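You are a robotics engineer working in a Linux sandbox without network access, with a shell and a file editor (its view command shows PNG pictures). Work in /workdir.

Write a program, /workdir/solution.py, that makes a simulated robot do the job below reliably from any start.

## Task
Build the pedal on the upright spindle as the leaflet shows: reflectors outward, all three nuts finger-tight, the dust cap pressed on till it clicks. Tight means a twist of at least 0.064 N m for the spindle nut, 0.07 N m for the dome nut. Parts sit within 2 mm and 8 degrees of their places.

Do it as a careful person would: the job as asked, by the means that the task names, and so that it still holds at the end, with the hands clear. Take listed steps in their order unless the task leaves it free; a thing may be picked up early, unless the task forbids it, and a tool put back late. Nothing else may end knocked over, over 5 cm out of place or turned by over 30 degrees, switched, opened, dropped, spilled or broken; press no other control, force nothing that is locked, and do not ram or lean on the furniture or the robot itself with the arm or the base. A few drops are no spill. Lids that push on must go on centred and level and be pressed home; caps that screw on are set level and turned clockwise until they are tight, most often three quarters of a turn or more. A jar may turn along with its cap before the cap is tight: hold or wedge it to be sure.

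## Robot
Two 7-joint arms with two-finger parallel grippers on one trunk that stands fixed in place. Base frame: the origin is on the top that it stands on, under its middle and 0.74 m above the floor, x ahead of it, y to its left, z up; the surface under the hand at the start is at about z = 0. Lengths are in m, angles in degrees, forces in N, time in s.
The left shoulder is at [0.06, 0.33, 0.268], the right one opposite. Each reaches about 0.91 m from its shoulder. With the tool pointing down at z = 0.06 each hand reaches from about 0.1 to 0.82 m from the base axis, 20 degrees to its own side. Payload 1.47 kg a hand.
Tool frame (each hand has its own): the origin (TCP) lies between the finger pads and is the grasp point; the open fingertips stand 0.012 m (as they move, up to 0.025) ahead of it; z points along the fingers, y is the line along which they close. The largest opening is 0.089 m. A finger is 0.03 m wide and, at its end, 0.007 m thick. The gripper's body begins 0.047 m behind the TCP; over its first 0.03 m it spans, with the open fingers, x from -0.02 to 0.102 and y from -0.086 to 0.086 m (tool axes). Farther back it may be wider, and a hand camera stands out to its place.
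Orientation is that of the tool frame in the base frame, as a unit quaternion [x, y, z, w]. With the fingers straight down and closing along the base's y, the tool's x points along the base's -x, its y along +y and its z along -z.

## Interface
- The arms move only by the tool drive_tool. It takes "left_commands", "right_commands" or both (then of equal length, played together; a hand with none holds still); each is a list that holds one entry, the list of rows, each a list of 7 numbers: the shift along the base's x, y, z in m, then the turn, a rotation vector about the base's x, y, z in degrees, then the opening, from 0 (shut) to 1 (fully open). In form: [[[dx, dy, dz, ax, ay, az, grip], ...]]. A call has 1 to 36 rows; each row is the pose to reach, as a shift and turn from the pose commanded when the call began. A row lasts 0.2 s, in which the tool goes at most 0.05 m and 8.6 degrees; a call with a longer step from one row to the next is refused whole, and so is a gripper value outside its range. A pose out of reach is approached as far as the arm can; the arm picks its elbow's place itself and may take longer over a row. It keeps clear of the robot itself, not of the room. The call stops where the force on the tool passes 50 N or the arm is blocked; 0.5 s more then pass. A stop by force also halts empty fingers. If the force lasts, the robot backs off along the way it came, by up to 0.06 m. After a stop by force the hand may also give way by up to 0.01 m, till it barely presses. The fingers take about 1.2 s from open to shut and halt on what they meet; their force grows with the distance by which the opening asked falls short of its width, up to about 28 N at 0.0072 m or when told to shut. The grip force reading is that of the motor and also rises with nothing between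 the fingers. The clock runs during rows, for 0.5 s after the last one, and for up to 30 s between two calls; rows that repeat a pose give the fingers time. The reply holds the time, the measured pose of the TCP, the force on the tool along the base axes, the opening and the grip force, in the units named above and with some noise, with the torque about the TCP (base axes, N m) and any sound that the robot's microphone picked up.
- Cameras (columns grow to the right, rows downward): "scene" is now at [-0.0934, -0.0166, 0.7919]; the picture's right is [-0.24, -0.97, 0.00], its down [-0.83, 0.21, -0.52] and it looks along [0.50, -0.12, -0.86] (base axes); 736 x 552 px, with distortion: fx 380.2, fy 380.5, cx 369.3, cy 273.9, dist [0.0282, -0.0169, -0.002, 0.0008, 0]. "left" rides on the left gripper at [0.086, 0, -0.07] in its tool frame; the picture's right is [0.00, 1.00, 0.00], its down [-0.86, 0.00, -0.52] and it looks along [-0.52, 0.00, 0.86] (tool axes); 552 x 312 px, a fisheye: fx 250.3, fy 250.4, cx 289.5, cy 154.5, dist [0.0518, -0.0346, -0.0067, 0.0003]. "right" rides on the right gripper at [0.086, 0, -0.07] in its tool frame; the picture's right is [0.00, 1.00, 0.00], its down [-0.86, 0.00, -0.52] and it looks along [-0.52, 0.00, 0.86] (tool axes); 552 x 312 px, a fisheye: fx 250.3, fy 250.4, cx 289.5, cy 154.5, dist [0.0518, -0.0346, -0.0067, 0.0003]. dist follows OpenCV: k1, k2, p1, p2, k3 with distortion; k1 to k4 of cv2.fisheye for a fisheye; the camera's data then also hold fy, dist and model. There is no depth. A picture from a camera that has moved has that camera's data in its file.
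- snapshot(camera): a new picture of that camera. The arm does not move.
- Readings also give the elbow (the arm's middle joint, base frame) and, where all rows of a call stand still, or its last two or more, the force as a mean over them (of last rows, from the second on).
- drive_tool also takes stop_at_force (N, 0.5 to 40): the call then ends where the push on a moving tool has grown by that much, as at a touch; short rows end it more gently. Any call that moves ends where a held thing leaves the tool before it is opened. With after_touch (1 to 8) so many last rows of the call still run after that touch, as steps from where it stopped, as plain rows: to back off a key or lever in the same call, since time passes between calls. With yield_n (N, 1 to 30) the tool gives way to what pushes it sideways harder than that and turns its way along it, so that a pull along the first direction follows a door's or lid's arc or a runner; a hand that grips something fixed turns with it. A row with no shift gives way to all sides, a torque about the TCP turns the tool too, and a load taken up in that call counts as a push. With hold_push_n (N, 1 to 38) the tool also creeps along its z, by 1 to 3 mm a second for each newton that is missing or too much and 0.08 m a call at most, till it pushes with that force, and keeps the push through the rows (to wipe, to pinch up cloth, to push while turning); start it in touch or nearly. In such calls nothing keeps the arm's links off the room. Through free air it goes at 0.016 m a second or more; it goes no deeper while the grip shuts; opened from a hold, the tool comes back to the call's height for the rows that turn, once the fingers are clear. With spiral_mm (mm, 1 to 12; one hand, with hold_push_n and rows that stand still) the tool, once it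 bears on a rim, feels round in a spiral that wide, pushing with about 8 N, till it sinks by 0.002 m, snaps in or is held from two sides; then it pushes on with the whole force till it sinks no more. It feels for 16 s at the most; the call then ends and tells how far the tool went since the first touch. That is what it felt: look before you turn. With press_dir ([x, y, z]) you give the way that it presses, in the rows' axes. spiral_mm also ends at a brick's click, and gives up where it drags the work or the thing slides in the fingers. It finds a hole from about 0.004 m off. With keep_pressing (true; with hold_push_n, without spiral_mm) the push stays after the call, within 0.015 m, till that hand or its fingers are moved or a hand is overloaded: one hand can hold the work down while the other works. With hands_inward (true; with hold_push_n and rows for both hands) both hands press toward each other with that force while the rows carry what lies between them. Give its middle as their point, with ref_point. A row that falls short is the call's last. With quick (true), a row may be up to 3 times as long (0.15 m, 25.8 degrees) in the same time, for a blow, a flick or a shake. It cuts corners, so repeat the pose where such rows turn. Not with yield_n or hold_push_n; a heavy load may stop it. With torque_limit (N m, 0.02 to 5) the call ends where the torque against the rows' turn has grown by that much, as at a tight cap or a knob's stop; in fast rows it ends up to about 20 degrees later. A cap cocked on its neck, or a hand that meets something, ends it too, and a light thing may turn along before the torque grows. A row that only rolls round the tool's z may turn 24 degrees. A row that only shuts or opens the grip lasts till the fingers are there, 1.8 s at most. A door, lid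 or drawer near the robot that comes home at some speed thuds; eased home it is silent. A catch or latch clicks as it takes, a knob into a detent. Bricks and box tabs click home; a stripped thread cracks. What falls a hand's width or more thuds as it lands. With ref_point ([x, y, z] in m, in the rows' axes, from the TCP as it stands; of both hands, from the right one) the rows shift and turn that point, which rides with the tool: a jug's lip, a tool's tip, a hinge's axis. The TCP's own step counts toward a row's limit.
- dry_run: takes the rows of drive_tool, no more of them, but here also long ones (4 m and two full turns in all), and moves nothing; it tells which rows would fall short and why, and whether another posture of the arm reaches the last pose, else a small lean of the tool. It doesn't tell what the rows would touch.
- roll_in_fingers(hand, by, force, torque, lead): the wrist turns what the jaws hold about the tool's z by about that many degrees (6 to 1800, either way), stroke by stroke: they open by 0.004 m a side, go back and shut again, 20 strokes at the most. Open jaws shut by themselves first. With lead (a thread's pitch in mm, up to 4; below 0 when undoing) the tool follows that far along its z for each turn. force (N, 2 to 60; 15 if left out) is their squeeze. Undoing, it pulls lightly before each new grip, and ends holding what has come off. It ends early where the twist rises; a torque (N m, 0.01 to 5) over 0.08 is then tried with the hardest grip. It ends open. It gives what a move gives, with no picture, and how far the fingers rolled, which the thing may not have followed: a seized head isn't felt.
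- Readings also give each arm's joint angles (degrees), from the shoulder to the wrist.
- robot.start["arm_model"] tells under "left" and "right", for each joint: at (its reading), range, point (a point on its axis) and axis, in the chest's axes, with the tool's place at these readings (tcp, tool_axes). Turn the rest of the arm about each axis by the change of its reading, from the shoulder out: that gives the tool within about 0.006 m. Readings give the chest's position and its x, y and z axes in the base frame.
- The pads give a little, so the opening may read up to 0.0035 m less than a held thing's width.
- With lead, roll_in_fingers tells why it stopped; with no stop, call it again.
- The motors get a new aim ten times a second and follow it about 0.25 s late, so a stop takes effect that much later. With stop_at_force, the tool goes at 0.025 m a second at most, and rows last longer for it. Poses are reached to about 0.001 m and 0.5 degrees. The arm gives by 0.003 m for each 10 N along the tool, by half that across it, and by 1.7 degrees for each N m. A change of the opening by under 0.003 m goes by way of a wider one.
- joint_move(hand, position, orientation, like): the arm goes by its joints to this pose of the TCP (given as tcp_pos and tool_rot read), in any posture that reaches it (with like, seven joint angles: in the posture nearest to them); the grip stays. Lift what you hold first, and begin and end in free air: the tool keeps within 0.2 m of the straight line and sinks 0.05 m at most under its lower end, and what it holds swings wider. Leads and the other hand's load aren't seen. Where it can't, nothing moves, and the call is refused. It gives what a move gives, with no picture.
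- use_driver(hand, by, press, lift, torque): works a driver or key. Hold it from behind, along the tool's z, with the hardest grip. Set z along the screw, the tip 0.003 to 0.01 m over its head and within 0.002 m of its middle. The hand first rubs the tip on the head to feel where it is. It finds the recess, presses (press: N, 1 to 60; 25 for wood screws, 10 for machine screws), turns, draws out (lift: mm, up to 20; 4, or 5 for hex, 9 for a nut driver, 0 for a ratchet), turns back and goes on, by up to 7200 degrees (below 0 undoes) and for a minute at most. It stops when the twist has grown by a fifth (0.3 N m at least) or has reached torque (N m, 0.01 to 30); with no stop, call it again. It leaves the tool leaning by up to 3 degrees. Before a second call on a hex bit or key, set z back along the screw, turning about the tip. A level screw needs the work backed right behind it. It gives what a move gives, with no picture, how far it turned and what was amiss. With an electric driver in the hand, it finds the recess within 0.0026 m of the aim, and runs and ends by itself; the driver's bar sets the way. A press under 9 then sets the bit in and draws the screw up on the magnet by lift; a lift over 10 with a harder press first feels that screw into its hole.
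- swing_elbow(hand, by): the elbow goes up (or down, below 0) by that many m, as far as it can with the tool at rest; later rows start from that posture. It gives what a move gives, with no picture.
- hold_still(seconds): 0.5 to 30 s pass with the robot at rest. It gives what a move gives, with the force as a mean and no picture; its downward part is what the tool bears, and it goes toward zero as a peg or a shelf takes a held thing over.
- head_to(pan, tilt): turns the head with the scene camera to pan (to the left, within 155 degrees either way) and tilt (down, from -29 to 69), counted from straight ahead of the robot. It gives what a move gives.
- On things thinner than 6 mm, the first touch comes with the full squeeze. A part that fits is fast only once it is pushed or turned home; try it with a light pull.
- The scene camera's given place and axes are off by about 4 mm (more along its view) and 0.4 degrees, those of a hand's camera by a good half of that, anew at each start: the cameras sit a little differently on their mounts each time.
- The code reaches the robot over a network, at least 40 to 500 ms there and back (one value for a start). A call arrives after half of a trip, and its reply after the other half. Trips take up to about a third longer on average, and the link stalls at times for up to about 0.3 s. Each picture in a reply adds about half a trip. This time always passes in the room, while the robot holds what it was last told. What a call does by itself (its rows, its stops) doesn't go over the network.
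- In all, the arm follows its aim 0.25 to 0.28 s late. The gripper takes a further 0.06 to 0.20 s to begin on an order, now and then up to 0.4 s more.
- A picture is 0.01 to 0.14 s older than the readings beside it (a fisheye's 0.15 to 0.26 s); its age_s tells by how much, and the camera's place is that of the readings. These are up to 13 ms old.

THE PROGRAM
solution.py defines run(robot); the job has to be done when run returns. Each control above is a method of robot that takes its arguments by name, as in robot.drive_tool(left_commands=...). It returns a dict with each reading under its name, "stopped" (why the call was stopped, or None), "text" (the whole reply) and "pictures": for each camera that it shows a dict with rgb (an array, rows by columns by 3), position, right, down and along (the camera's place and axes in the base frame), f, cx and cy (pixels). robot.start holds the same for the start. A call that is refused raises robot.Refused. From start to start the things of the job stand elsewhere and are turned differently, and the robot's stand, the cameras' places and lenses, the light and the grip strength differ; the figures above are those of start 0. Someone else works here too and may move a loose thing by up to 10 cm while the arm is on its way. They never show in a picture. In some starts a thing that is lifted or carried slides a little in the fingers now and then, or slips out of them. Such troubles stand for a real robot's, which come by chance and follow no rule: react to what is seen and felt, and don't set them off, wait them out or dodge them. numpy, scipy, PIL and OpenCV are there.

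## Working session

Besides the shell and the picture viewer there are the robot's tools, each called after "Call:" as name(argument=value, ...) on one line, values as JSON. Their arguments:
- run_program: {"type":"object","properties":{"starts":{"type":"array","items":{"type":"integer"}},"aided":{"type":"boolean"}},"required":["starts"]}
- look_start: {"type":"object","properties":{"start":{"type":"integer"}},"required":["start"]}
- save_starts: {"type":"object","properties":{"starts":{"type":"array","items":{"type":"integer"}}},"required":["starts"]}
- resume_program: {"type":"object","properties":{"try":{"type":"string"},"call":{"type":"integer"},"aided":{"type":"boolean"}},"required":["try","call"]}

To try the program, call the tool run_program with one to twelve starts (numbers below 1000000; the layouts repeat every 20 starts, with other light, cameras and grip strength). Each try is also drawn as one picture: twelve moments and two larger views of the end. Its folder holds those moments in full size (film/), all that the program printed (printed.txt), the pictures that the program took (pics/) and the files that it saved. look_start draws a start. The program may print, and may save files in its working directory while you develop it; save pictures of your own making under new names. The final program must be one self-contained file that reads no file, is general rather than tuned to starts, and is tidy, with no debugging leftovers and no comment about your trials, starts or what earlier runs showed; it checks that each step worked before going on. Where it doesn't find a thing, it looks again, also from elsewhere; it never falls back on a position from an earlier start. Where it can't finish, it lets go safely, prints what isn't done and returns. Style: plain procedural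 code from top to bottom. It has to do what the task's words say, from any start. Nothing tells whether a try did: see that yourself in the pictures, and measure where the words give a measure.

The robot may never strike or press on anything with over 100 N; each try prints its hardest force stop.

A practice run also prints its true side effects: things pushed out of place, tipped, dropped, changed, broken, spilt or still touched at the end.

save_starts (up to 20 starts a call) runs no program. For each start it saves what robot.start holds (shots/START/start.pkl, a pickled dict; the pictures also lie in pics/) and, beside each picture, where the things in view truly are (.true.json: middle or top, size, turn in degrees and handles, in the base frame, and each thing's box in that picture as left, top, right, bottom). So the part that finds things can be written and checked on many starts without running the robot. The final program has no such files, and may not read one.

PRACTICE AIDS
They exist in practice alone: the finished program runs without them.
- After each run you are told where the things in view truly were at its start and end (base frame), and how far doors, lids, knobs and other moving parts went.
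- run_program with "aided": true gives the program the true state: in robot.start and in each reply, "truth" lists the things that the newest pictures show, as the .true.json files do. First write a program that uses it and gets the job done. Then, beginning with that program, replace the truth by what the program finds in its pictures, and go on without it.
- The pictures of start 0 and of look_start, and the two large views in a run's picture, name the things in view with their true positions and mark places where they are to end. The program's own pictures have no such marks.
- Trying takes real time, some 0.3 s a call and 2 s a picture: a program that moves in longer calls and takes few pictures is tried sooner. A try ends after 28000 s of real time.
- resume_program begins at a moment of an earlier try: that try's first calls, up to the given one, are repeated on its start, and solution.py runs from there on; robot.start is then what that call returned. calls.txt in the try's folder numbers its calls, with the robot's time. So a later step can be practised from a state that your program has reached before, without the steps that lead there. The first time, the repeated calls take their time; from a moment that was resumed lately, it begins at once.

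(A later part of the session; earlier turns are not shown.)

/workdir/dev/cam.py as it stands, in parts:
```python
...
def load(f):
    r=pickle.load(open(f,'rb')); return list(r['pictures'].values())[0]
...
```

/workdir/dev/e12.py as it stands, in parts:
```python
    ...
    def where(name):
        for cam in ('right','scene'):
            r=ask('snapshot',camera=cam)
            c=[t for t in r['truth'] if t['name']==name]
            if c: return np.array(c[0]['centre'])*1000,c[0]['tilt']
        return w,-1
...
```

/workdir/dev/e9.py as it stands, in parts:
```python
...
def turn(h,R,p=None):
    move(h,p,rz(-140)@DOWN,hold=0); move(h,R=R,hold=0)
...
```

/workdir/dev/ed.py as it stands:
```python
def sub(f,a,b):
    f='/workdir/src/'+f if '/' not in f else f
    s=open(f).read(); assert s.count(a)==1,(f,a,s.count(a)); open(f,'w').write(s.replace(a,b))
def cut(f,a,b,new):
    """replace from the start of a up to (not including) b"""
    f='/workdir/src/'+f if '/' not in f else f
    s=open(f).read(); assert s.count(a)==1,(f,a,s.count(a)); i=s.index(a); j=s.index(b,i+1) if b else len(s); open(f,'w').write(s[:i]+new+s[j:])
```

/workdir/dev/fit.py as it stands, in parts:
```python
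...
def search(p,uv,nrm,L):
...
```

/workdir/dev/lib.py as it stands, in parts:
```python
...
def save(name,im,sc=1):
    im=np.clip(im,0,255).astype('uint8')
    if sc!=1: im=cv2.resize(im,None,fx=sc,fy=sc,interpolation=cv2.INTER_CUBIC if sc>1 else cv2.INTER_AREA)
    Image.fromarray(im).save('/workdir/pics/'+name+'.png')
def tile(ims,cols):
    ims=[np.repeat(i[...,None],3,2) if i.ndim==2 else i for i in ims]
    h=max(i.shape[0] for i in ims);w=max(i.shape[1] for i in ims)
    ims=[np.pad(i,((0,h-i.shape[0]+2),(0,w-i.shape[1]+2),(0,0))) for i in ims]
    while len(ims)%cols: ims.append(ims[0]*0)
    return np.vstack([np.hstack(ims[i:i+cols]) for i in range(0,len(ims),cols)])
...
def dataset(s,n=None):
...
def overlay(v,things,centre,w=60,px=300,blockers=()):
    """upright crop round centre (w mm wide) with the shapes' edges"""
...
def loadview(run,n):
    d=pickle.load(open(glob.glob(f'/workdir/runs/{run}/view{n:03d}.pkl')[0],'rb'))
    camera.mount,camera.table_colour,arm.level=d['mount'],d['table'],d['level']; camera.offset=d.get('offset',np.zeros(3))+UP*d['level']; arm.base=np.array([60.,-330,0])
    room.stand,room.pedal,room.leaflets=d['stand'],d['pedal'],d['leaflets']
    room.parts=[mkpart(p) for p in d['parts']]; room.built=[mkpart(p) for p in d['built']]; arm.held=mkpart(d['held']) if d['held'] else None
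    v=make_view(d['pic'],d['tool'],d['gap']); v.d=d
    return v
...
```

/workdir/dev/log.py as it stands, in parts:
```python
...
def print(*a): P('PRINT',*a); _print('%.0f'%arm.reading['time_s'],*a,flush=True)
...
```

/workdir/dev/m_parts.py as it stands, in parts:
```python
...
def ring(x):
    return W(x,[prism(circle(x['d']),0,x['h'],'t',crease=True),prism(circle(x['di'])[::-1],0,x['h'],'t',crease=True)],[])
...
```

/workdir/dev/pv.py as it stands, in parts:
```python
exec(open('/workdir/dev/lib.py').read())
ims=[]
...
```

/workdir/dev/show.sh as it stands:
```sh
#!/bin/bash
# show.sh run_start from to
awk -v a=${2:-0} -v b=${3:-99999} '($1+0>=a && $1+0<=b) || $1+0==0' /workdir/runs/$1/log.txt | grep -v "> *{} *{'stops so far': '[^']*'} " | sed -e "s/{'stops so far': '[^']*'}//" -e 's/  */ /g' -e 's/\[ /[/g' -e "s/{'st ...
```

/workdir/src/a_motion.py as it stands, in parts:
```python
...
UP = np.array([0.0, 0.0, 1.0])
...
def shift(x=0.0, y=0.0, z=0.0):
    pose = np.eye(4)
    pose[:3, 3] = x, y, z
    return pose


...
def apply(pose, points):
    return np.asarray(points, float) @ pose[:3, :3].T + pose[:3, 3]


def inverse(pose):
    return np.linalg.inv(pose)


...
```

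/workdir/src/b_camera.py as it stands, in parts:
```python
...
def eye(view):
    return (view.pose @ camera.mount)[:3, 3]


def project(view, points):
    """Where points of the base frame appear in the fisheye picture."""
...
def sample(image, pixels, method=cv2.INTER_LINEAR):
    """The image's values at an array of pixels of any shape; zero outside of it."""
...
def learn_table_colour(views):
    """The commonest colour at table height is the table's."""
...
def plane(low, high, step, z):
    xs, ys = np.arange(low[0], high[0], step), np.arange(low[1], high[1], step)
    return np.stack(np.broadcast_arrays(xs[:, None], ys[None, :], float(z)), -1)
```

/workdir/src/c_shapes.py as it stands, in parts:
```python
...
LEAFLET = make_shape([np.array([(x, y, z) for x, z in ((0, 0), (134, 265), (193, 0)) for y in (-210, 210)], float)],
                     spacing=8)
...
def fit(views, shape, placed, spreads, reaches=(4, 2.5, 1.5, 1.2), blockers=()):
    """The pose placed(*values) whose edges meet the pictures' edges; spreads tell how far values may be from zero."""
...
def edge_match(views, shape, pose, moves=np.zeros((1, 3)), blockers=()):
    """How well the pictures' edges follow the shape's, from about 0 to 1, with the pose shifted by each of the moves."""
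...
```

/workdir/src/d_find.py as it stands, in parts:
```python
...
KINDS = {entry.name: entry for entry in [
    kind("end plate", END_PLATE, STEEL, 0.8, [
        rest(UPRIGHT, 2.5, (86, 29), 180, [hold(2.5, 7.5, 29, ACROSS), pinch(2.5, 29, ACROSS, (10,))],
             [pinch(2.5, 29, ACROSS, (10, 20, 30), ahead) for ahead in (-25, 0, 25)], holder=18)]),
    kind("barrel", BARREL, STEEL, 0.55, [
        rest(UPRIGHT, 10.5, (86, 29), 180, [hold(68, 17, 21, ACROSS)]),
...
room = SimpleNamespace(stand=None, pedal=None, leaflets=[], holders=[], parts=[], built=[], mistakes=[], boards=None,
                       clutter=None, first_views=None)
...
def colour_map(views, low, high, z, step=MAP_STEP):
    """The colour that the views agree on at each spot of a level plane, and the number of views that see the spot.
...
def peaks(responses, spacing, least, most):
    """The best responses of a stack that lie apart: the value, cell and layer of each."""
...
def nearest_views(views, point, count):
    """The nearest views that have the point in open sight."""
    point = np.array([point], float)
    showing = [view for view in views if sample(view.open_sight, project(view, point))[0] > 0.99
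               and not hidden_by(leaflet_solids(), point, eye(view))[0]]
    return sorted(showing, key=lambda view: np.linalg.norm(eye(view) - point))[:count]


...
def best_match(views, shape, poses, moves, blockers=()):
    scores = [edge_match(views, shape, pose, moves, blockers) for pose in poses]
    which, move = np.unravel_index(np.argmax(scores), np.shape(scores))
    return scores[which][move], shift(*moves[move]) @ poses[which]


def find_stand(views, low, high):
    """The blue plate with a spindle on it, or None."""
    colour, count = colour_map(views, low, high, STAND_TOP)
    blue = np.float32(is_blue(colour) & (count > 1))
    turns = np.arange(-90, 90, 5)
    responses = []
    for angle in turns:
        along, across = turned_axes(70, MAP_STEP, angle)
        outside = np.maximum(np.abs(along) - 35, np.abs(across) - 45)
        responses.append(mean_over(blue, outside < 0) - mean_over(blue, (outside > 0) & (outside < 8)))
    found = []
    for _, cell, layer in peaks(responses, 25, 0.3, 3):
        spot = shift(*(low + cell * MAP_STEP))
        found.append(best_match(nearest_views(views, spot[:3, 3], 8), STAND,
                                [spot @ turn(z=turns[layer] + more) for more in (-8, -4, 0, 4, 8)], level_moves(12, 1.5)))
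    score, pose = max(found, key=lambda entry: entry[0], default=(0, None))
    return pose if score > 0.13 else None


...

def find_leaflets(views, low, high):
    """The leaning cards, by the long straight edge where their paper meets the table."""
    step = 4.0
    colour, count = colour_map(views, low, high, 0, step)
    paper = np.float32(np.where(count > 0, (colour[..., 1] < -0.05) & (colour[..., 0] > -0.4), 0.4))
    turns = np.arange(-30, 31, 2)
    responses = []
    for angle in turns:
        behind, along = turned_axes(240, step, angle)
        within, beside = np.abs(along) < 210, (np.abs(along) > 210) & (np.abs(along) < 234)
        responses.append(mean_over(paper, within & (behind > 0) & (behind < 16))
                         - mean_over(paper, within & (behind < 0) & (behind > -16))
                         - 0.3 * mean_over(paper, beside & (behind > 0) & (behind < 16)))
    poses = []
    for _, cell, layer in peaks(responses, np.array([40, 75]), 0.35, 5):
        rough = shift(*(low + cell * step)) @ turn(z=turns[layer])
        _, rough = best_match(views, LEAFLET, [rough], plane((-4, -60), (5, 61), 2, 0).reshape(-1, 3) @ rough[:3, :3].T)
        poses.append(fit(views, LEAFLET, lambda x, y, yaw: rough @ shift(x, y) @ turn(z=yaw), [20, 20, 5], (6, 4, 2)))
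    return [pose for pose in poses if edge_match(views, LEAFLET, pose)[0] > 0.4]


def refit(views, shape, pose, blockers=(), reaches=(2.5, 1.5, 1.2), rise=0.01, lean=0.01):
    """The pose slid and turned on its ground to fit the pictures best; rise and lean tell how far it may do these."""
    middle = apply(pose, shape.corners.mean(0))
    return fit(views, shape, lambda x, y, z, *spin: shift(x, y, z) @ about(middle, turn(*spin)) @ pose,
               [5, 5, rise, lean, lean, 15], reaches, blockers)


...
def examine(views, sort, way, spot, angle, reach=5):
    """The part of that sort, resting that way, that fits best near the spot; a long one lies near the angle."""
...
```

```bash
cd /workdir; export OMP_NUM_THREADS=1 OPENBLAS_NUM_THREADS=1; cat dev/ed.py; cat dev/pv.py; grep -a -m1 leaflets runs/035_start13/log.txt; python3 - <<'E'
exec(open('/workdir/dev/ed.py').read())
sub('d_find.py','''    colour, count = colour_map(views, low, high, 0, step)
    paper = np.float32(np.where(count > 0, (colour[..., 1] < -0.05) & (colour[..., 0] > -0.4), 0.4))
''','''    spots = np.float32(plane(low, high, step, 0))
    count, white = 0.01, 0.007
    for view in views:
        pixels = project(view, spots)
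        colour, seen = sample(view.colour, pixels), sample(view.open_sight, pixels) > 0.99
        count, white = count + seen, white + (seen & (colour[..., 1] < -0.05) & (colour[..., 0] > -0.4))
    paper = np.float32(white / count) ** 2
''')
E
cat > dev/t73.py <<'E'
exec(open('/workdir/dev/lib.py').read())
for s in sys.argv[1:]:
    if s.isdigit(): V,T=dataset(int(s),15)
    else:
        V=[loadview(s,n) for n in range(15)]; learn_table_colour(V)
    room.leaflets=[]
    L=find_leaflets(V,np.array([100,-1100]),np.array([800,700]))
    print(s,[(apply(p,[96,0,0])[:2].round().astype(int).tolist(),round(float(edge_match(V,LEAFLET,p)[0]),2)) for p in L],flush=True)
E
(python3 dev/t73.py 10 035_start10 035_start13 5 0 1 2 3 4 6 7 > /tmp/a.txt &  python3 dev/t73.py 8 9 11 12 13 14 15 16 17 18 19 > /tmp/b.txt; wait); cat /tmp/a.txt /tmp/b.txt
```

```text
def sub(f,a,b):
    f='/workdir/src/'+f if '/' not in f else f
    s=open(f).read(); assert s.count(a)==1,(f,a,s.count(a)); open(f,'w').write(s.replace(a,b))
def cut(f,a,b,new):
    """replace from the start of a up to (not including) b"""
    f='/workdir/src/'+f if '/' not in f else f
    s=open(f).read(); assert s.count(a)==1,(f,a,s.count(a)); i=s.index(a); j=s.index(b,i+1) if b else len(s); open(f,'w').write(s[:i]+new+s[j:])
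exec(open('/workdir/dev/lib.py').read())
ims=[]
for a in sys.argv[2:]:
    r,n=a.split(':'); d=pickle.load(open(f'/workdir/runs/{r}/view{int(n):03d}.pkl','rb')); ims.append(d['pic']['rgb'].astype(float))
save('pv',tile(ims,int(sys.argv[1])))
 115.7  mount [1.2 2.7 0.7] offset [ 0.1 -0.7  0.3] stand [ 247.9 -130.2    0. ] yaw -0.0 leaflets 2 real 151 cpu 40
10 [([525, 456], 0.6), ([530, -58], 0.52)]
035_start10 [([525, 456], 0.62), ([530, -58], 0.53)]
035_start13 [([525, 406], 0.64), ([506, -111], 0.56)]
5 [([531, 411], 0.6), ([531, -97], 0.62)]
0 [([636, 413], 0.5), ([636, -137], 0.68), ([451, -658], 0.51)]
1 [([628, 462], 0.57), ([626, -81], 0.61), ([450, -611], 0.45)]
2 [([579, 310], 0.6), ([570, -150], 0.59), ([399, -760], 0.52)]
3 [([631, 361], 0.55), ([619, -203], 0.65), ([447, -711], 0.59)]
4 [([626, 359], 0.62), ([597, -170], 0.74), ([450, -710], 0.57)]
6 [([580, 408], 0.61), ([556, -186], 0.6), ([399, -658], 0.43)]
7 [([581, 413], 0.57), ([571, -117], 0.6), ([400, -659], 0.44)]
8 [([627, 408], 0.62), ([621, -122], 0.62), ([447, -660], 0.61)]
9 [([628, 160], 0.67), ([599, -425], 0.71), ([628, 692], 0.59), ([449, -911], 0.62)]
11 [([628, 407], 0.66), ([634, -169], 0.79), ([447, -663], 0.58)]
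12 [([631, 357], 0.61), ([593, -218], 0.78), ([449, -713], 0.61)]
13 [([525, 406], 0.64), ([506, -111], 0.55)]
14 [([625, 445], 0.55), ([590, -74], 0.63), ([446, -612], 0.55)]
15 [([626, 457], 0.69), ([628, -111], 0.77), ([447, -613], 0.57)]
16 [([580, 407], 0.62), ([566, -131], 0.67), ([398, -657], 0.46)]
17 [([628, 364], 0.62), ([629, -178], 0.69), ([450, -709], 0.55)]
18 [([580, 408], 0.64), ([582, -142], 0.66), ([400, -662], 0.44)]
19 [([634, 319], 0.56), ([627, -232], 0.55)]
```

```bash
cd /workdir; export OMP_NUM_THREADS=1 OPENBLAS_NUM_THREADS=1; cat > dev/t74.py <<'E'
exec(open('/workdir/dev/lib.py').read())
ims=[]
for s in sys.argv[1:]:
    if s.isdigit(): V,T=dataset(int(s),15)
    else:
        V=[loadview(s,n) for n in range(15)]; learn_table_colour(V)
    room.leaflets=[]; views=V; low,high=np.array([100,-1100]),np.array([800,700])
    import inspect
    src=open('/workdir/src/d_find.py').read(); src=src[src.index('def find_leaflets'):src.index('def refit')]
    src=src.replace('for _, cell, layer in','for sc, cell, layer in').replace('        _, rough = best','        print("  peak %.2f"%sc,apply(rough,[96,0,0])[:2],end=" ")\n        _, rough = best').replace('(6, 4, 2)))','(6, 4, 2))); print(apply(poses[-1],[96,0,0])[:2],edge_match(views,LEAFLET,poses[-1]))').replace('    turns =','    ims.append(paper[::-1,::-1]*255); turns =')
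    exec(src); print(s); find_leaflets(V,low,high)
save('pv',tile(ims,2))
V,T=dataset(10,15)
save('pv2',tile([V[i].rgb for i in (8,9,10,11,13,14)],3),0.75)
E
python3 dev/t74.py 10 13 19 6
```

```text
10
  peak 0.84 [524. 472.] [524.87 456.28] [0.6]
  peak 0.66 [527.94 -55.35] [530.18 -57.52] [0.52]
  peak 0.47 [ 736. -592.] [ 743.09 -555.41] [0.33]
13
  peak 0.88 [524. 420.] [525.43 406.16] [0.64]
  peak 0.73 [ 504. -108.] [ 505.95 -111.38] [0.55]
  peak 0.52 [ 736. -724.] [ 746.17 -721.6 ] [0.33]
19
  peak 0.76 [628. 328.] [633.83 318.69] [0.56]
  peak 0.62 [ 628. -232.] [ 626.66 -232.04] [0.55]
  peak 0.43 [ 444. -684.] [ 447.41 -738.06] [0.3]
6
  peak 0.85 [576. 420.] [579.91 407.95] [0.61]
  peak 0.64 [ 551.94 -184.65] [ 555.92 -186.29] [0.6]
  peak 0.55 [ 392. -672.] [ 399.32 -658.39] [0.43]
```

View /workdir/pics/pv2.png

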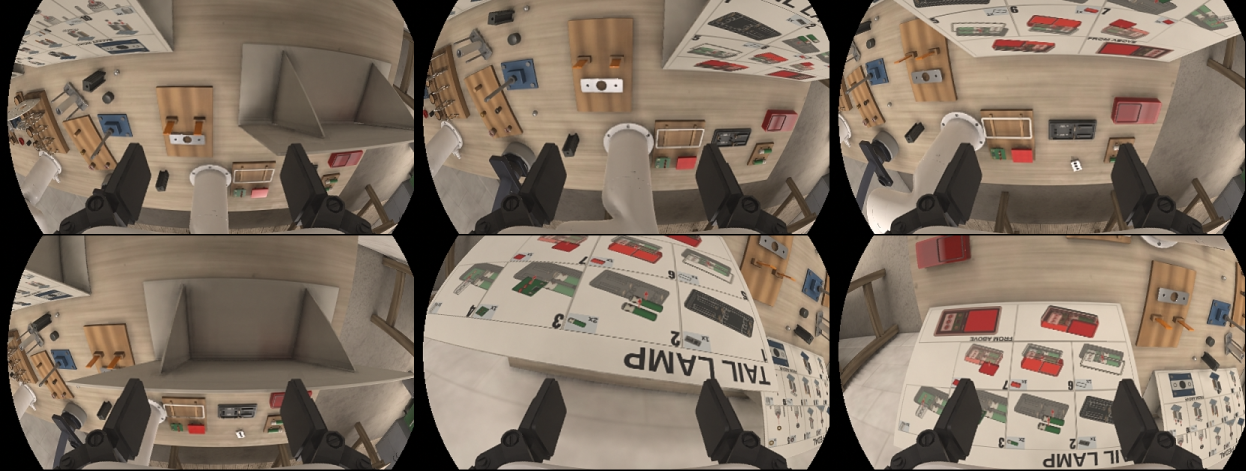

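```bash
cd /workdir; export OMP_NUM_THREADS=1 OPENBLAS_NUM_THREADS=1; python3 - <<'E'
exec(open('/workdir/dev/ed.py').read())
cut('d_find.py','    count, white = 0.01, 0.007','    turns = np.arange(-30, 31, 2)','''    count, white = 0.01, 0.004
    for view in views:
        pixels = project(view, spots)
        colour = sample(view.colour, pixels)
        from_front = (sample(view.open_sight, pixels) > 0.99) & (eye(view)[0] < spots[..., 0] + 150)
        count, white = count + from_front, white + (from_front & (colour[..., 1] < -0.05) & (colour[..., 0] > -0.4))
    paper = np.float32(white / count)
''')
sub('d_find.py','plane((-4, -60), (5, 61), 2, 0)','plane((-4, -110), (5, 111), 2, 0)')
sub('d_find.py','np.array([40, 75]), 0.35, 5)','np.array([40, 75]), 0.25, 7)')
E
python3 dev/t74.py 10 13 19 6 5 035_start10 035_start13 9 2
```

```text
10
  peak 0.75 [524. 468.] [524.87 456.28] [0.6]
  peak 0.66 [524. -60.] [531.64 -57.36] [0.49]
  peak 0.64 [ 340. -616.] [ 349.99 -612.39] [0.36]
  peak 0.34 [ 736. -628.] [ 742.35 -648.09] [0.32]
  peak 0.32 [ 300. -132.] [ 299.43 -129.46] [0.07]
  peak 0.28 [  248. -1020.] [ 245.09 -936.6 ] [0.09]
  peak 0.26 [ 405.01 -920.04] [ 418.51 -949.22] [0.29]
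13
  peak 0.79 [524. 420.] [525.43 406.16] [0.64]
  peak 0.72 [ 504. -108.] [ 505.95 -111.38] [0.55]
  peak 0.66 [ 340. -668.] [ 348.28 -663.07] [0.39]
  peak 0.44 [ 736. -724.] [ 746.17 -721.6 ] [0.33]
  peak 0.32 [ 304. -284.] [ 305.23 -303.9 ] [0.14]
19
  peak 0.69 [628. 332.] [633.83 318.69] [0.56]
  peak 0.62 [ 624. -232.] [ 626.66 -232.04] [0.55]
  peak 0.52 [ 435.94 -763.35] [ 446.98 -761.78] [0.47]
  peak 0.32 [  280. -1100.] [  282.77 -1106.95] [0.21]
  peak 0.27 [  447.47 -1053.97] [ 447.48 -950.28] [0.2]
6
  peak 0.80 [576. 420.] [579.91 407.95] [0.61]
  peak 0.69 [ 392. -668.] [ 399.32 -658.39] [0.43]
  peak 0.61 [ 551.94 -184.65] [ 555.92 -186.29] [0.6]
  peak 0.29 [  272. -1100.] [  275.29 -1178.68] [0.]
5
  peak 0.75 [528. 428.] [531.2  410.97] [0.6]
  peak 0.70 [528. -96.] [530.94 -97.18] [0.62]
  peak 0.62 [ 344. -664.] [ 349.2  -660.75] [0.46]
  peak 0.48 [ 740. -704.] [ 747.74 -696.78] [0.33]
  peak 0.26 [ 304. -280.] [ 301.15 -287.83] [0.11]
035_start10
  peak 0.76 [524. 468.] [525.42 456.32] [0.62]
  peak 0.67 [527.94 -55.35] [530.22 -57.73] [0.53]
  peak 0.63 [ 340. -616.] [ 348.7  -612.03] [0.34]
  peak 0.38 [ 736. -632.] [ 741.32 -669.3 ] [0.35]
  peak 0.32 [ 300. -136.] [ 298.97 -129.77] [0.08]
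  peak 0.31 [ 397.01 -904.04] [ 418.62 -950.26] [0.3]
035_start13
  peak 0.78 [524. 424.] [525.39 405.85] [0.64]
  peak 0.73 [ 504. -108.] [ 505.75 -111.45] [0.56]
  peak 0.69 [ 340. -668.] [ 348.95 -663.82] [0.37]
  peak 0.46 [ 736. -648.] [ 746.74 -657.77] [0.34]
  peak 0.33 [ 304. -284.] [ 305.77 -304.81] [0.14]
9
  peak 0.77 [624. 168.] [628.04 159.72] [0.67]
  peak 0.75 [ 595.77 -426.7 ] [ 599.02 -425.16] [0.71]
  peak 0.74 [624. 692.] [627.76 692.27] [0.59]
  peak 0.70 [ 444. -912.] [ 449.3  -911.36] [0.62]
  peak 0.40 [456. 680.] [458.33 598.59] [0.15]
  peak 0.31 [ 408. -396.] [ 407.89 -506.85] [0.11]
  peak 0.26 [ 199.3  -410.33] [ 218.47 -469.58] [0.04]
2
  peak 0.78 [576. 324.] [579.49 310.1 ] [0.6]
  peak 0.74 [ 392. -772.] [ 399.33 -759.93] [0.52]
  peak 0.61 [ 563.94 -155.35] [ 570.24 -149.96] [0.59]
  peak 0.34 [ 788. -592.] [ 799.81 -571.78] [0.24]
  peak 0.33 [  396. -1100.] [  399.27 -1014.35] [0.35]
  peak 0.30 [ 352. -312.] [ 351.86 -387.32] [0.12]
  peak 0.26 [576. 628.] [579.9  516.81] [0.39]
```

```bash
cd /workdir; export OMP_NUM_THREADS=1 OPENBLAS_NUM_THREADS=1; python3 - <<'E'
exec(open('/workdir/dev/ed.py').read())
cut('d_find.py','    for _, cell, layer in peaks(responses, np.array([40, 75])','def refit','''    for contrast, cell, layer in peaks(responses, np.array([40, 75]), 0.35, 6):
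        rough = shift(*(low + cell * step)) @ turn(z=turns[layer])
        _, rough = best_match(views, LEAFLET, [rough], plane((-4, -110), (5, 111), 2, 0).reshape(-1, 3) @ rough[:3, :3].T)
        pose = fit(views, LEAFLET, lambda x, y, yaw: rough @ shift(x, y) @ turn(z=yaw), [20, 20, 5], (6, 4, 2))
        if contrast + edge_match(views, LEAFLET, pose)[0] > 0.85:
            poses.append(pose)
    return poses


''')
E
python3 dev/t60.py 035_start10:26 035_start13:115; cat > dev/t75.py <<'E'
exec(open('/workdir/dev/lib.py').read())
ims=[]
for run,ns,c in [('035_start10',range(26,41),(144,34,13)),('035_start13',range(115,130),(36,-385,8))]:
    V=[loadview(run,n) for n in ns]
    ims+=[overlay(v,[],c,110,200) for v in (nearest_views(V,c,6)+V)[:6]]; print(len(nearest_views(V,c,9)))
save('pv',tile(ims,6))
E
python3 dev/t75.py; dev/show.sh 035_start10 1400 1660 150 | grep "close\|grip\|shut"
```

```text
035_start10 26 7s  | small bearing r0 0.77 d57 t0 | large bearing r1 0.89 d726 t0 MISSING []
035_start13 115 7s  | small bearing r1 0.70 d317 t90 MISSING []
9
6
1424.7 close small bearing views 182 n 3 [142. 33.6 12.5] yaw 4 tilt 0 match 1.06 tb [-34. -42.6 12.5] yaw -80.0 tilt 0
1424.7 grip yaw -146 lean -0 point [0. 0. 19.] roll 13 clear [3, 3]
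1443.5 shut gap 22.1 z 35.4 19.7
1461.1 close small bearing views 186 n 3 [141.7 34.4 12.5] yaw 3 tilt 0 match 1.09 tb [-33.7 -43.4 12.5] yaw -80.0 tilt 0
1461.1 grip yaw -87 lean -0 point [0. 0. 19.] roll -45 clear [4, 1]
1492.2 close small bearing views 190 n 3 [143.4 33.1 12.5] yaw -3 tilt 0 match 1.11 tb [-35.4 -42.1 12.5] yaw -80.0 tilt 0
1492.2 grip yaw -168 lean -0 point [0. 0. 19.] roll 66 clear [3, 3]
1514.4 shut gap 21.9 z 36.1 19.7
1531.6 close small bearing views 194 n 3 [142.7 31.9 12.5] yaw -2 tilt 0 match 1.17 tb [-34.7 -40.9 12.5] yaw -80.0 tilt 0
1531.6 grip yaw -77 lean -0 point [0. 0. 19.] roll -53 clear [4, 1]
1550.3 shut gap 21.5 z 36.1 20.1
1567.2 close small bearing views 198 n 3 [139.8 32.8 12.5] yaw -6 tilt 0 match 1.04 tb [-31.8 -41.8 12.5] yaw -80.0 tilt 0
1567.2 grip yaw -156 lean -0 point [0. 0. 19.] roll 51 clear [3, 2]
1582.8 shut gap 21.9 z 35.3 19.6
1600.2 close small bearing views 202 n 3 [140.6 32.4 12.5] yaw -1 tilt 0 match 1.11 tb [-32.6 -41.4 12.5] yaw -80.0 tilt 0
1600.2 grip yaw -46 lean 0 point [0. 0. 19.] roll -83 clear [3, 1]
1618.6 shut gap 21.7 z 35.5 20.2
1634.3 close small bearing views 206 n 3 [137.8 31.9 12.5] yaw 11 tilt 0 match 1.08 tb [-29.8 -40.9 12.5] yaw -80.0 tilt 0
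1634.3 grip None
1634.3 grip yaw -184 lean -15 point [7. 0. 19.] roll 80 clear [5, 6]
1648.5 shut gap 21.8 z 38.2 19.7
```

View /workdir/pics/pv.png

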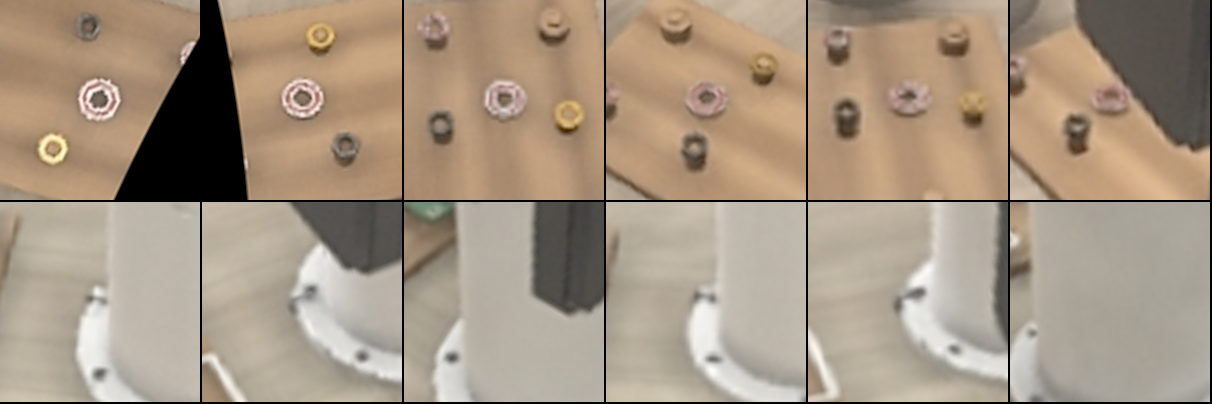

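```bash
cd /workdir; cat > dev/t76.py <<'E'
import glob,re,collections,numpy as np,pickle
S=collections.defaultdict(list)
for f in sorted(glob.glob('runs/0[345]*/log.txt')):
    for l in open(f):
        m=re.search(r'close ([a-z ]+) views \d+ n [1-9].*yaw -?\d+ +(L2?)? *tilt.*match ([\d.]+) true-bel \[([^\]]*)\]',l)
        if m: S[m.group(1),m.group(2) or '',bool(np.linalg.norm(np.array(m.group(4).split(),float))<6)].append(float(m.group(3)))
for k in sorted(S): print(k,len(S[k]),np.percentile(S[k],[0,10,50,100]).round(2))
for s in range(20):
    d=pickle.load(open(f'/workdir/data/state{s}.pkl','rb')); r=np.array([p['pose'][:2,3]-d['stand'][:2,3] for p in d['parts']])
    print(s,int(np.hypot(*r.T).max()),r.min(0).astype(int),r.max(0).astype(int),end=' | ')
E
python3 dev/t76.py
```

```text
('barrel', '', True) 25 [1.13 1.16 1.22 1.29]
('barrel', 'L', True) 15 [0.65 0.71 0.81 0.92]
('dome nut', '', True) 48 [0.59 0.75 0.94 1.45]
('dome nut', 'L', True) 2 [1.01 1.03 1.12 1.23]
('dust cap', '', False) 3 [0.63 0.65 0.71 0.9 ]
('dust cap', '', True) 15 [0.84 0.92 1.01 1.08]
('dust cap', 'L', True) 1 [0.86 0.86 0.86 0.86]
('end plate', '', True) 25 [0.84 0.92 0.97 1.03]
('large bearing', '', True) 17 [1.65 1.69 1.76 1.93]
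('large bearing', 'L', False) 6 [0.6 0.6 0.6 0.7]
('reflector', '', True) 28 [1.11 1.15 1.28 1.39]
('reflector', 'L', False) 18 [0.57 0.64 0.72 0.8 ]
('reflector', 'L', True) 16 [1.01 1.27 1.78 1.86]
('small bearing', '', False) 50 [0.75 1.01 1.09 1.18]
('small bearing', '', True) 16 [0.88 0.98 1.04 1.13]
('small bearing', 'L', False) 37 [0.55 0.6  0.87 0.98]
('spindle nut', '', True) 17 [0.92 1.02 1.17 1.28]
('tread', '', True) 37 [0.93 1.02 1.11 1.32]
('tread', 'L', True) 13 [0.98 1.1  1.17 1.32]
('washer', '', True) 16 [1.21 1.25 1.35 1.51]
0 229 [-108 -229] [153 189] | 1 322 [-172 -272] [136 177] | 2 271 [-172 -210] [129 175] | 3 277 [-259 -217] [115 177] | 4 266 [-175 -236] [122 189] | 5 292 [-231 -279] [ 95 189] | 6 199 [-186 -185] [ 91 170] | 7 329 [-185 -318] [173 158] | 8 237 [-162 -174] [170 176] | 9 281 [-200 -253] [ 80 161] | 10 231 [-175 -229] [144 149] | 11 304 [-130 -276] [189 236] | 12 275 [-189 -268] [ 47 189] | 13 293 [-215 -246] [158 179] | 14 316 [-189 -278] [151 185] | 15 342 [-191 -275] [230 189] | 16 234 [-211 -232] [131 189] | 17 273 [-208 -273] [144 168] | 18 304 [-237 -289] [103 182] | 19 227 [-167 -227] [147 188] | 
```

```bash
cd /workdir; dev/show.sh 035_start13 2900 3700 160 | grep -v "held view\|swing_elbow\|mount\|end plate [0-9-]* [0-9-]* [0-9.]* *;\|grip None\|dry:" | awk '/> f/{n++; if(n>3)next} !/> f/{n=0} {print}' | tail -48
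```

```text
3278.9 TRUTH [(array([309., -165., 10.]), -128.0, 0)]
3278.9 fit_dust_cap
3303.5 close dust cap views 430 n 3 [308.8 -169.8 12.5] yaw -98 L tilt 0 match 0.86 tb [0.2 4.8 -2.5] yaw -128.0 tilt 0
3303.5 drag
3318.6 > f3 row 12 z 49.1 side [0.2 -1.5] F [0.1, 0.6, 0.0] T [0.02, -0.02, 0.02] gap 0.2 
3322.8 > {'hold_push_n': 3} z 44.1 side [22.4 40. ] F [0.6, -0.5, 0.6] T [-0.04, 0.07, 0.0] gap 0.2 
3339.9 close dust cap views 433 n 3 [315.4 -149.2 11.7] yaw 16 tilt 1 match 0.71 tb [-6.4 -15.8 -1.7] yaw -128.0 tilt 0
3339.9 grip yaw -209 lean -14 point [0. 0. 18.4] roll 69 clear [4, 6]
3361.0 shut gap 24.6 z 33.0 27.9
3363.9 picked gap 24.6 lean [-1.1 -0. ] foot [314.8 -149.3 56.4] tb [-5.8 -15.8 -56.1] yaw -128.0 tilt 0
3372.3 > f5 row 2 z 163.5 side [-0.2 -0.5] F [-1.7, -0.4, 1.2] T [0.0, 0.0, 0.0] gap 24.6 foot [247.8 -129.4 133. ] tb [61.2 -35.5 -132.7] yaw -128.0 tilt 0
3376.7 > f5 row 7 z 163.8 side [0.2 -0.3] F [0.5, 0.0, 0.5] T [0.0, -0.02, -0.02] gap 24.6 foot [248.1 -129.3 133.3] tb [60.9 -35.6 -133. ] yaw -128.0 tilt 0
3381.2 > f5 row 8 z 163.8 side [0.6 0.3] F [-0.4, -0.2, 0.4] T [0.02, -0.03, -0.04] gap 24.6 foot [248.6 -129. 133.3] tb [60.4 -35.9 -133. ] yaw -128.0 tilt 0
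3458.6 TROUBLE the dust cap sticks on its way down
3458.6 PRINT Trying again: the dust cap sticks on its way down.
3458.6 free_hand
3460.1 put_down
3471.9 > f2.5 row 6 z 32.7 side [-1.1 -0.9] F [-0.2, 0.2, 1.1] T [0.02, -0.01, -0.01] gap 24.6 foot [220.7 -461.5 1.9] tb [88.2 296.5 -1.7] yaw -128.0 tilt 0
3474.5 fit_dust_cap
3501.3 close dust cap views 441 n 6 [220.7 -460.8 9.8] yaw 28 tilt 0 match 0.90 tb [88.3 295.8 0.2] yaw -128.0 tilt 0
3501.3 grip yaw 28 lean -0 point [0. 0. 18.4] roll 109 clear [6, 6]
3515.2 shut gap 25.1 z 31.6 28.1
3518.2 picked gap 25.1 lean [0. -0.] foot [220. -460.8 21.3] tb [89. 295.8 -21.1] yaw -128.0 tilt 0
3529.4 > f5 row 3 z 162.4 side [0.9 1.3] F [0.0, 0.3, 0.0] T [0.01, 0.01, -0.02] gap 25.1 foot [247.8 -130.3 131.9] tb [61.2 -34.8 -131.7] yaw -128.0 tilt 0
3533.5 > f5 row 6 z 162.3 side [-0.3 0.3] F [-1.2, 0.1, 0.4] T [0.01, 0.0, -0.01] gap 25.1 foot [245.8 -132. 131.8] tb [63.2 -33. -131.6] yaw -128.0 tilt 0
3538.0 > f5 row 8 z 162.3 side [0.1 -0.5] F [0.0, -1.1, 0.8] T [0.03, 0.02, 0.03] gap 25.1 foot [246.6 -132.5 131.8] tb [62.4 -32.5 -131.6] yaw -128.0 tilt 0
3594.0 PRINT ution.py", line 1836, in slide_down
 middle = middle + 0.1 * side_force()
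 ~~~~~~~~~~^^
 File "solution.py", line 1820, in side_force
 drive([arm.aim] * 3)
 ~~~~~^^^^^^^^^^^^^^^
 File "solution.py", line 2302, in drive
 r=_drive2(poses,openings,**k)
 File "solution.py", line 2281, in drive
 was=arm.opening; r=_drive(poses,openings,**k)
 ~~~~~~^^^^^^^^^^^^^^^^^^^^
 File "solution.py", line 175, in drive
 arm.reading = ask("drive_tool", right_commands=[rows], **options)
 ~~~^^^^^^^^^^^^^^^^^^^^^^^^^^^^^^^^^^^^^^^^^^^^^^^^
 File "solution.py", line 101, in ask
 reply = getattr(arm.robot, control)(**arguments)
 File "solution.py", line 2239, in f
 if time.time()-D.t0>D.cap: raise SystemError('dev time cap')
 ^^^^^^^^^^^^^^^^^^^^^^^^^^^^^^^^^
SystemError: dev time cap

3594.0 PRINT END real 2700 cpu 447
```

```bash
cd /workdir; python3 dev/pv.py 2 035_start13:430 035_start13:433 035_start13:437 035_start13:441; python3 - <<'E'
import pickle
for n in (430,437,441):
    d=pickle.load(open(f'/workdir/runs/035_start13/view{n}.pkl','rb'))
    print(n,[(t['name'],t['centre'],t['tilt']) for t in d['truth'] if 'cap' in t['name'] or 'tread' in t['name'] or abs(t['centre'][1]+.46)<.01])
E
```

```text
430 [('rubber tread', [0.406, -0.377, 0.031], 0), ('rubber tread', [0.363, -0.179, 0.031], 0), ('dust cap', [0.309, -0.165, 0.01], 0)]
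437 [('rubber tread', [0.406, -0.377, 0.031], 0), ('rubber tread', [0.363, -0.179, 0.031], 0), ('dust cap', [0.309, -0.165, 0.01], 0)]
441 [('rubber tread', [0.406, -0.377, 0.031], 0), ('rubber tread', [0.363, -0.179, 0.031], 0), ('dust cap', [0.309, -0.165, 0.01], 0)]
```

View /workdir/pics/pv.png

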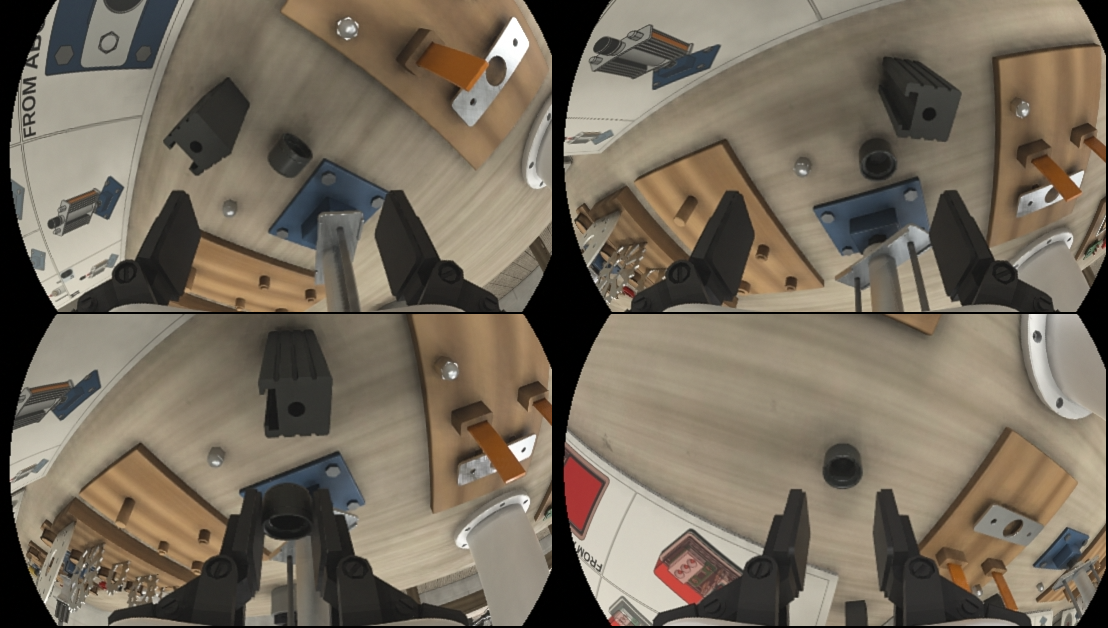

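```bash
cd /workdir; export OMP_NUM_THREADS=1 OPENBLAS_NUM_THREADS=1; grep -a "close dust cap" runs/0[23]*/log.txt | sed 's/  */ /g' | cut -c6-130; cat > dev/t77.py <<'E'
exec(open('/workdir/dev/lib.py').read())
ims=[]; k=KINDS['dust cap']
for ns,c,r in [(range(430,433),(308.8,-169.8,12.5),1),(range(433,436),(315.4,-149.2,10),2),(range(441,447),(220.7,-460.8,10),2)]:
    V=[loadview('035_start13',n) for n in ns]; room.holders=[]
    ps=[examine(V,k,w,np.array(c[:2]),0,4) for w in k.rests]; print([round(p.match,2) for p in ps])
    ims+=[overlay(v,[(k.shape,ps[r].pose)]*(i%2==0),c,44,200)*1.6 for i,v in enumerate(V)]
save('pv',tile(ims,6))
E
python3 dev/t77.py
```

```text
021_start0/log.txt:1463.7 close dust cap views 158 [239.7 -88.7 9.8] yaw -6 match 1.01 true-bel [ 0.3 -0.3 0.2] yaw 60.0 tilt
021_start1/log.txt:1804.8 close dust cap views 204 [ 269.6 -268.3 9.7] yaw 3 match 0.98 true-bel [-0.6 -0.7 0.3] yaw -115.0 t
023_start16/log.txt:1574.3 close dust cap views 174 [ 200.4 -101.1 9.8] yaw 1 tilt 0 match 0.96 true-bel [-0.4 0.1 0.2] yaw -
025_start2/log.txt:1908.4 close dust cap views 194 n 6 [124.8 -77.1 9.7] yaw -2 tilt 0 match 1.00 true-bel [0.2 0.1 0.3] yaw 
025_start2/log.txt:1975.7 close dust cap views 205 n 6 [ 133.4 -153.2 9.8] yaw -1 tilt 0 match 0.98 true-bel [-0.4 0.2 0.2] y
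030_start12/log.txt: 943.8 close dust cap views 149 n 6 [ 195.1 -139.8 9.8] yaw -3 tilt 0 match 0.90 true-bel [-0.1 -0.2 0.2]
030_start12/log.txt: 980.3 close dust cap views 156 n 6 [ 195.2 -139.9 9.8] yaw 5 tilt 0 match 1.05 true-bel [-0.2 -0.1 0.2] 
030_start12/log.txt:1035.1 close dust cap views 165 n 6 [131.7 88. 9.8] yaw 2 tilt 0 match 0.99 true-bel [ 0.3 -0. 0.2] yaw 8
030_start19/log.txt: 965.8 close dust cap views 127 n 6 [ 180.6 -362. 9.8] yaw 9 tilt 0 match 1.08 true-bel [ 0.4 -0. 0.2] ya
030_start19/log.txt:1046.4 close dust cap views 136 n 3 [170.2 -58.5 9.8] yaw -3 tilt 0 match 1.05 true-bel [-0.2 0.5 0.2] ya
030_start3/log.txt: 894.1 close dust cap views 132 n 6 [ 88.4 -80.7 9.8] yaw 2 tilt 0 match 1.07 true-bel [-0.4 -0.3 0.2] yaw
030_start3/log.txt: 950.4 close dust cap views 141 n 3 [132.6 87.2 9.8] yaw 0 tilt 0 match 0.98 true-bel [0.4 0.8 0.2] yaw -1
030_start9/log.txt: 822.7 close dust cap views 108 n 0 NOT THERE [ 283.1 -375.1 9.8] yaw -5 tilt 0 match 1.06 true-bel [15.9 
030_start9/log.txt: 879.5 close dust cap views 117 n 0 NOT THERE [ 299. -344.1 9.7] yaw -4 L2 tilt 0 match 0.53 true-bel [0. 
030_start9/log.txt:1060.6 close dust cap views 143 n 0 NOT THERE [ 298.4 -343.3 9.7] yaw 4 tilt 0 match 0.64 true-bel [0.6 0.
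030_start9/log.txt:1221.4 close dust cap views 169 n 0 NOT THERE [253.2 117.7 12.5] yaw -153 L tilt 0 match 0.56 true-bel [ 4
031_start5/log.txt:1555.6 close dust cap views 163 n 6 [ 16.4 -208.2 9.7] yaw -4 tilt 0 match 1.08 true-bel [0.6 0.2 0.3] yaw
031_start5/log.txt:1610.3 close dust cap views 172 n 6 [ 357.5 -145.8 9.8] yaw -1 tilt 0 match 1.01 true-bel [ 0.5 -0.2 0.2] 
031_start7/log.txt:1788.7 close dust cap views 201 n 6 [ 403. -196.4 9.7] yaw 6 tilt 0 match 1.01 true-bel [ 0. -0.6 0.3] yaw
033_start3/log.txt:1853.5 close dust cap views 170 n 6 [ 88.5 -80.7 9.8] yaw 2 tilt 0 match 0.63 true-bel [26.5 66.7 0.2] yaw
033_start3/log.txt:1888.5 close dust cap views 177 n 0 NOT THERE [ 88.5 -80.7 9.8] yaw 2 tilt 0 match 0.63 true-bel [26.5 66.
033_start3/log.txt:1955.5 close dust cap views 185 n 6 [115.2 -13.7 9.8] yaw -0 tilt 0 match 0.97 true-bel [-0.2 -0.3 0.2] ya
033_start3/log.txt:2017.1 close dust cap views 194 n 3 [ 195.1 -196.7 9.8] yaw -1 tilt 0 match 0.96 true-bel [-0.1 -0.3 0.2] 
033_start6/log.txt:2263.4 close dust cap views 230 n 3 [ 389.3 -127.5 9.7] yaw 4 tilt 0 match 1.01 true-bel [-0.3 0.5 0.3] ya
033_start9/log.txt:2763.8 close dust cap views 232 n 6 [ 283. -375.1 9.8] yaw 0 tilt 0 match 0.84 true-bel [-0. 0.1 0.2] yaw 
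035_start13/log.txt:3180.6 close dust cap views 407 n 6 [ 308.8 -165.7 9.8] yaw 2 tilt 0 match 0.94 true-bel [0.2 0.7 0.2] ya
035_start13/log.txt:3303.5 close dust cap views 430 n 3 [ 308.8 -169.8 12.5] yaw -98 L tilt 0 match 0.86 true-bel [ 0.2 4.8 -
035_start13/log.txt:3339.9 close dust cap views 433 n 3 [ 315.4 -149.2 11.7] yaw 16 tilt 1 match 0.71 true-bel [ -6.4 -15.8 -
035_start13/log.txt:3501.3 close dust cap views 441 n 6 [ 220.7 -460.8 9.8] yaw 28 tilt 0 match 0.90 true-bel [ 88.3 295.8 0.
[np.float64(0.38), np.float64(0.86), np.float64(0.35)]
[np.float64(0.83), np.float64(0.5), np.float64(0.85)]
[np.float64(0.89), np.float64(0.49), np.float64(0.89)]
```

View /workdir/pics/pv.png

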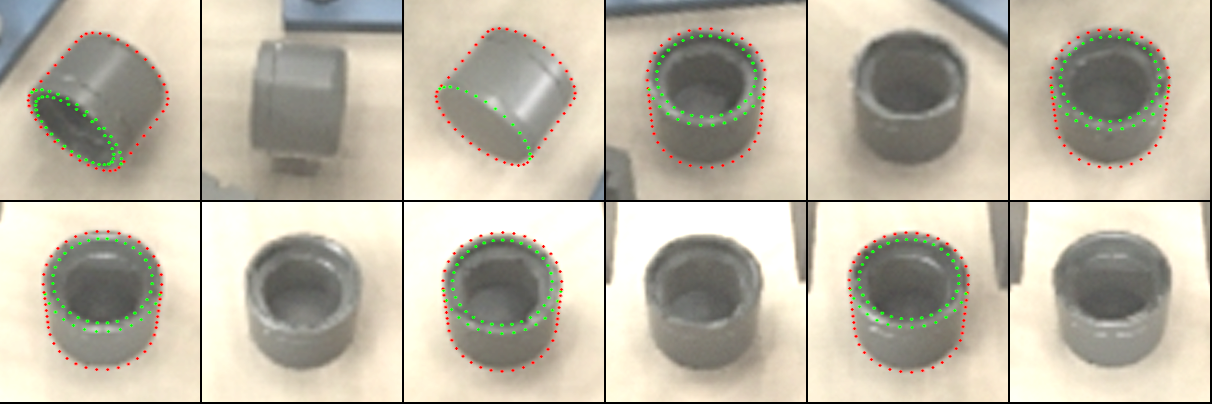

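```bash
cd /workdir; export OMP_NUM_THREADS=1 OPENBLAS_NUM_THREADS=1; cat > dev/t78.py <<'E'
exec(open('/workdir/dev/lib.py').read())
ims=[]; k=KINDS['dust cap']
def busy(v,pose,z,ds): 
    px=project(v,apply(pose,np.vstack([ring(d,z) for d in ds])))
    L=sample(v.colour,px)[:,0]
    return np.linalg.norm(sample(v.grain,px),axis=-1).mean(), np.ptp(np.percentile(L,[10,90]))
for run,n,m,c,r in [('035_start13',430,3,(308.8,-169.8,12.5),1),('035_start13',433,3,(315.4,-149.2,10),2),('035_start13',441,6,(220.7,-460.8,10),2),('035_start13',407,6,(308.8,-165.7,10),0),
  ('021_start0',158,3,(239.7,-88.7,10),0),('021_start1',204,3,(269.6,-268.3,10),0),('025_start2',194,6,(124.8,-77.1,10),0),('030_start12',149,6,(195.1,-139.8,10),0),('030_start19',127,6,(180.6,-362,10),0),('031_start5',163,6,(16.4,-208.2,10),0),('031_start7',201,6,(403,-196.4,10),0),('033_start9',232,6,(283,-375.1,10),0),('033_start6',230,3,(389.3,-127.5,10),0),('033_start3',185,6,(115.2,-13.7,10),0)]:
    try: V=[loadview(run,j) for j in range(n,n+m)]
    except Exception as e: print(run,e); continue
    room.holders=[]
    p=examine(V,k,k.rests[r],np.array(c[:2]),0,4); o=[]
    for v in V:
        for z,sign in((0,1),(19,-1)):
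            t=apply(inverse(p.pose),eye(v))-UP*z; f=-sign*t[2]/np.linalg.norm(t)
            if f>0.25: o.append('%s %.2f %.2f'%('O' if sign>0 else 'c',*busy(v,p.pose,z,(6,10,13,16,18))))
    print(run,' | '.join(o)); ims.append(overlay(V[0],[],c,44,150)*1.6)
save('pv',tile(ims,7))
E
python3 dev/t78.py
```

```text
035_start13 O 0.17 0.33 | c 0.21 0.16
035_start13 O 0.27 0.39 | O 0.15 0.31 | O 0.16 0.26
035_start13 O 0.21 0.42 | O 0.30 0.48 | O 0.26 0.42 | O 0.21 0.37 | O 0.19 0.39 | O 0.19 0.47
035_start13 c 0.20 0.23 | c 0.20 0.23 | c 0.39 0.56 | c 0.21 0.24 | c 0.18 0.21 | c 0.11 0.06
021_start0 c 0.27 0.35 | c 0.12 0.30 | c 0.10 0.17
021_start1 c 0.11 0.14 | c 0.15 0.27 | c 0.12 0.18
025_start2 c 0.31 0.50 | c 0.00 0.15 | c 0.47 0.47 | c 0.43 0.59 | c 0.00 0.17 | c 0.00 0.20
030_start12 c 0.03 0.06 | c 0.12 0.18 | c 0.28 0.55 | c 0.22 0.42 | c 0.23 0.23 | c 0.13 0.22
030_start19 c 0.29 0.37 | c 0.11 0.05 | c 0.21 0.16 | c 0.66 0.62 | c 0.13 0.10 | c 0.41 0.42
031_start5 c 0.00 0.51 | c 0.41 0.27 | c 0.31 0.20 | c 0.00 0.21 | c 0.31 0.21 | c 0.31 0.25
031_start7 c 0.06 0.08 | c 0.16 0.26 | c 0.14 0.13 | c 0.07 0.38 | c 0.01 0.24 | c 0.01 0.21
033_start9 c 0.19 0.21 | c 0.34 0.41 | c 0.18 0.13 | c 0.00 0.16 | c 0.35 0.48 | c 0.21 0.23
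033_start6 c 0.09 0.12 | c 0.10 0.22 | c 0.12 0.16
033_start3 c 0.20 0.30 | c 0.18 0.23 | c 0.35 0.41 | c 0.23 0.36 | c 0.16 0.20 | c 0.38 0.42
```

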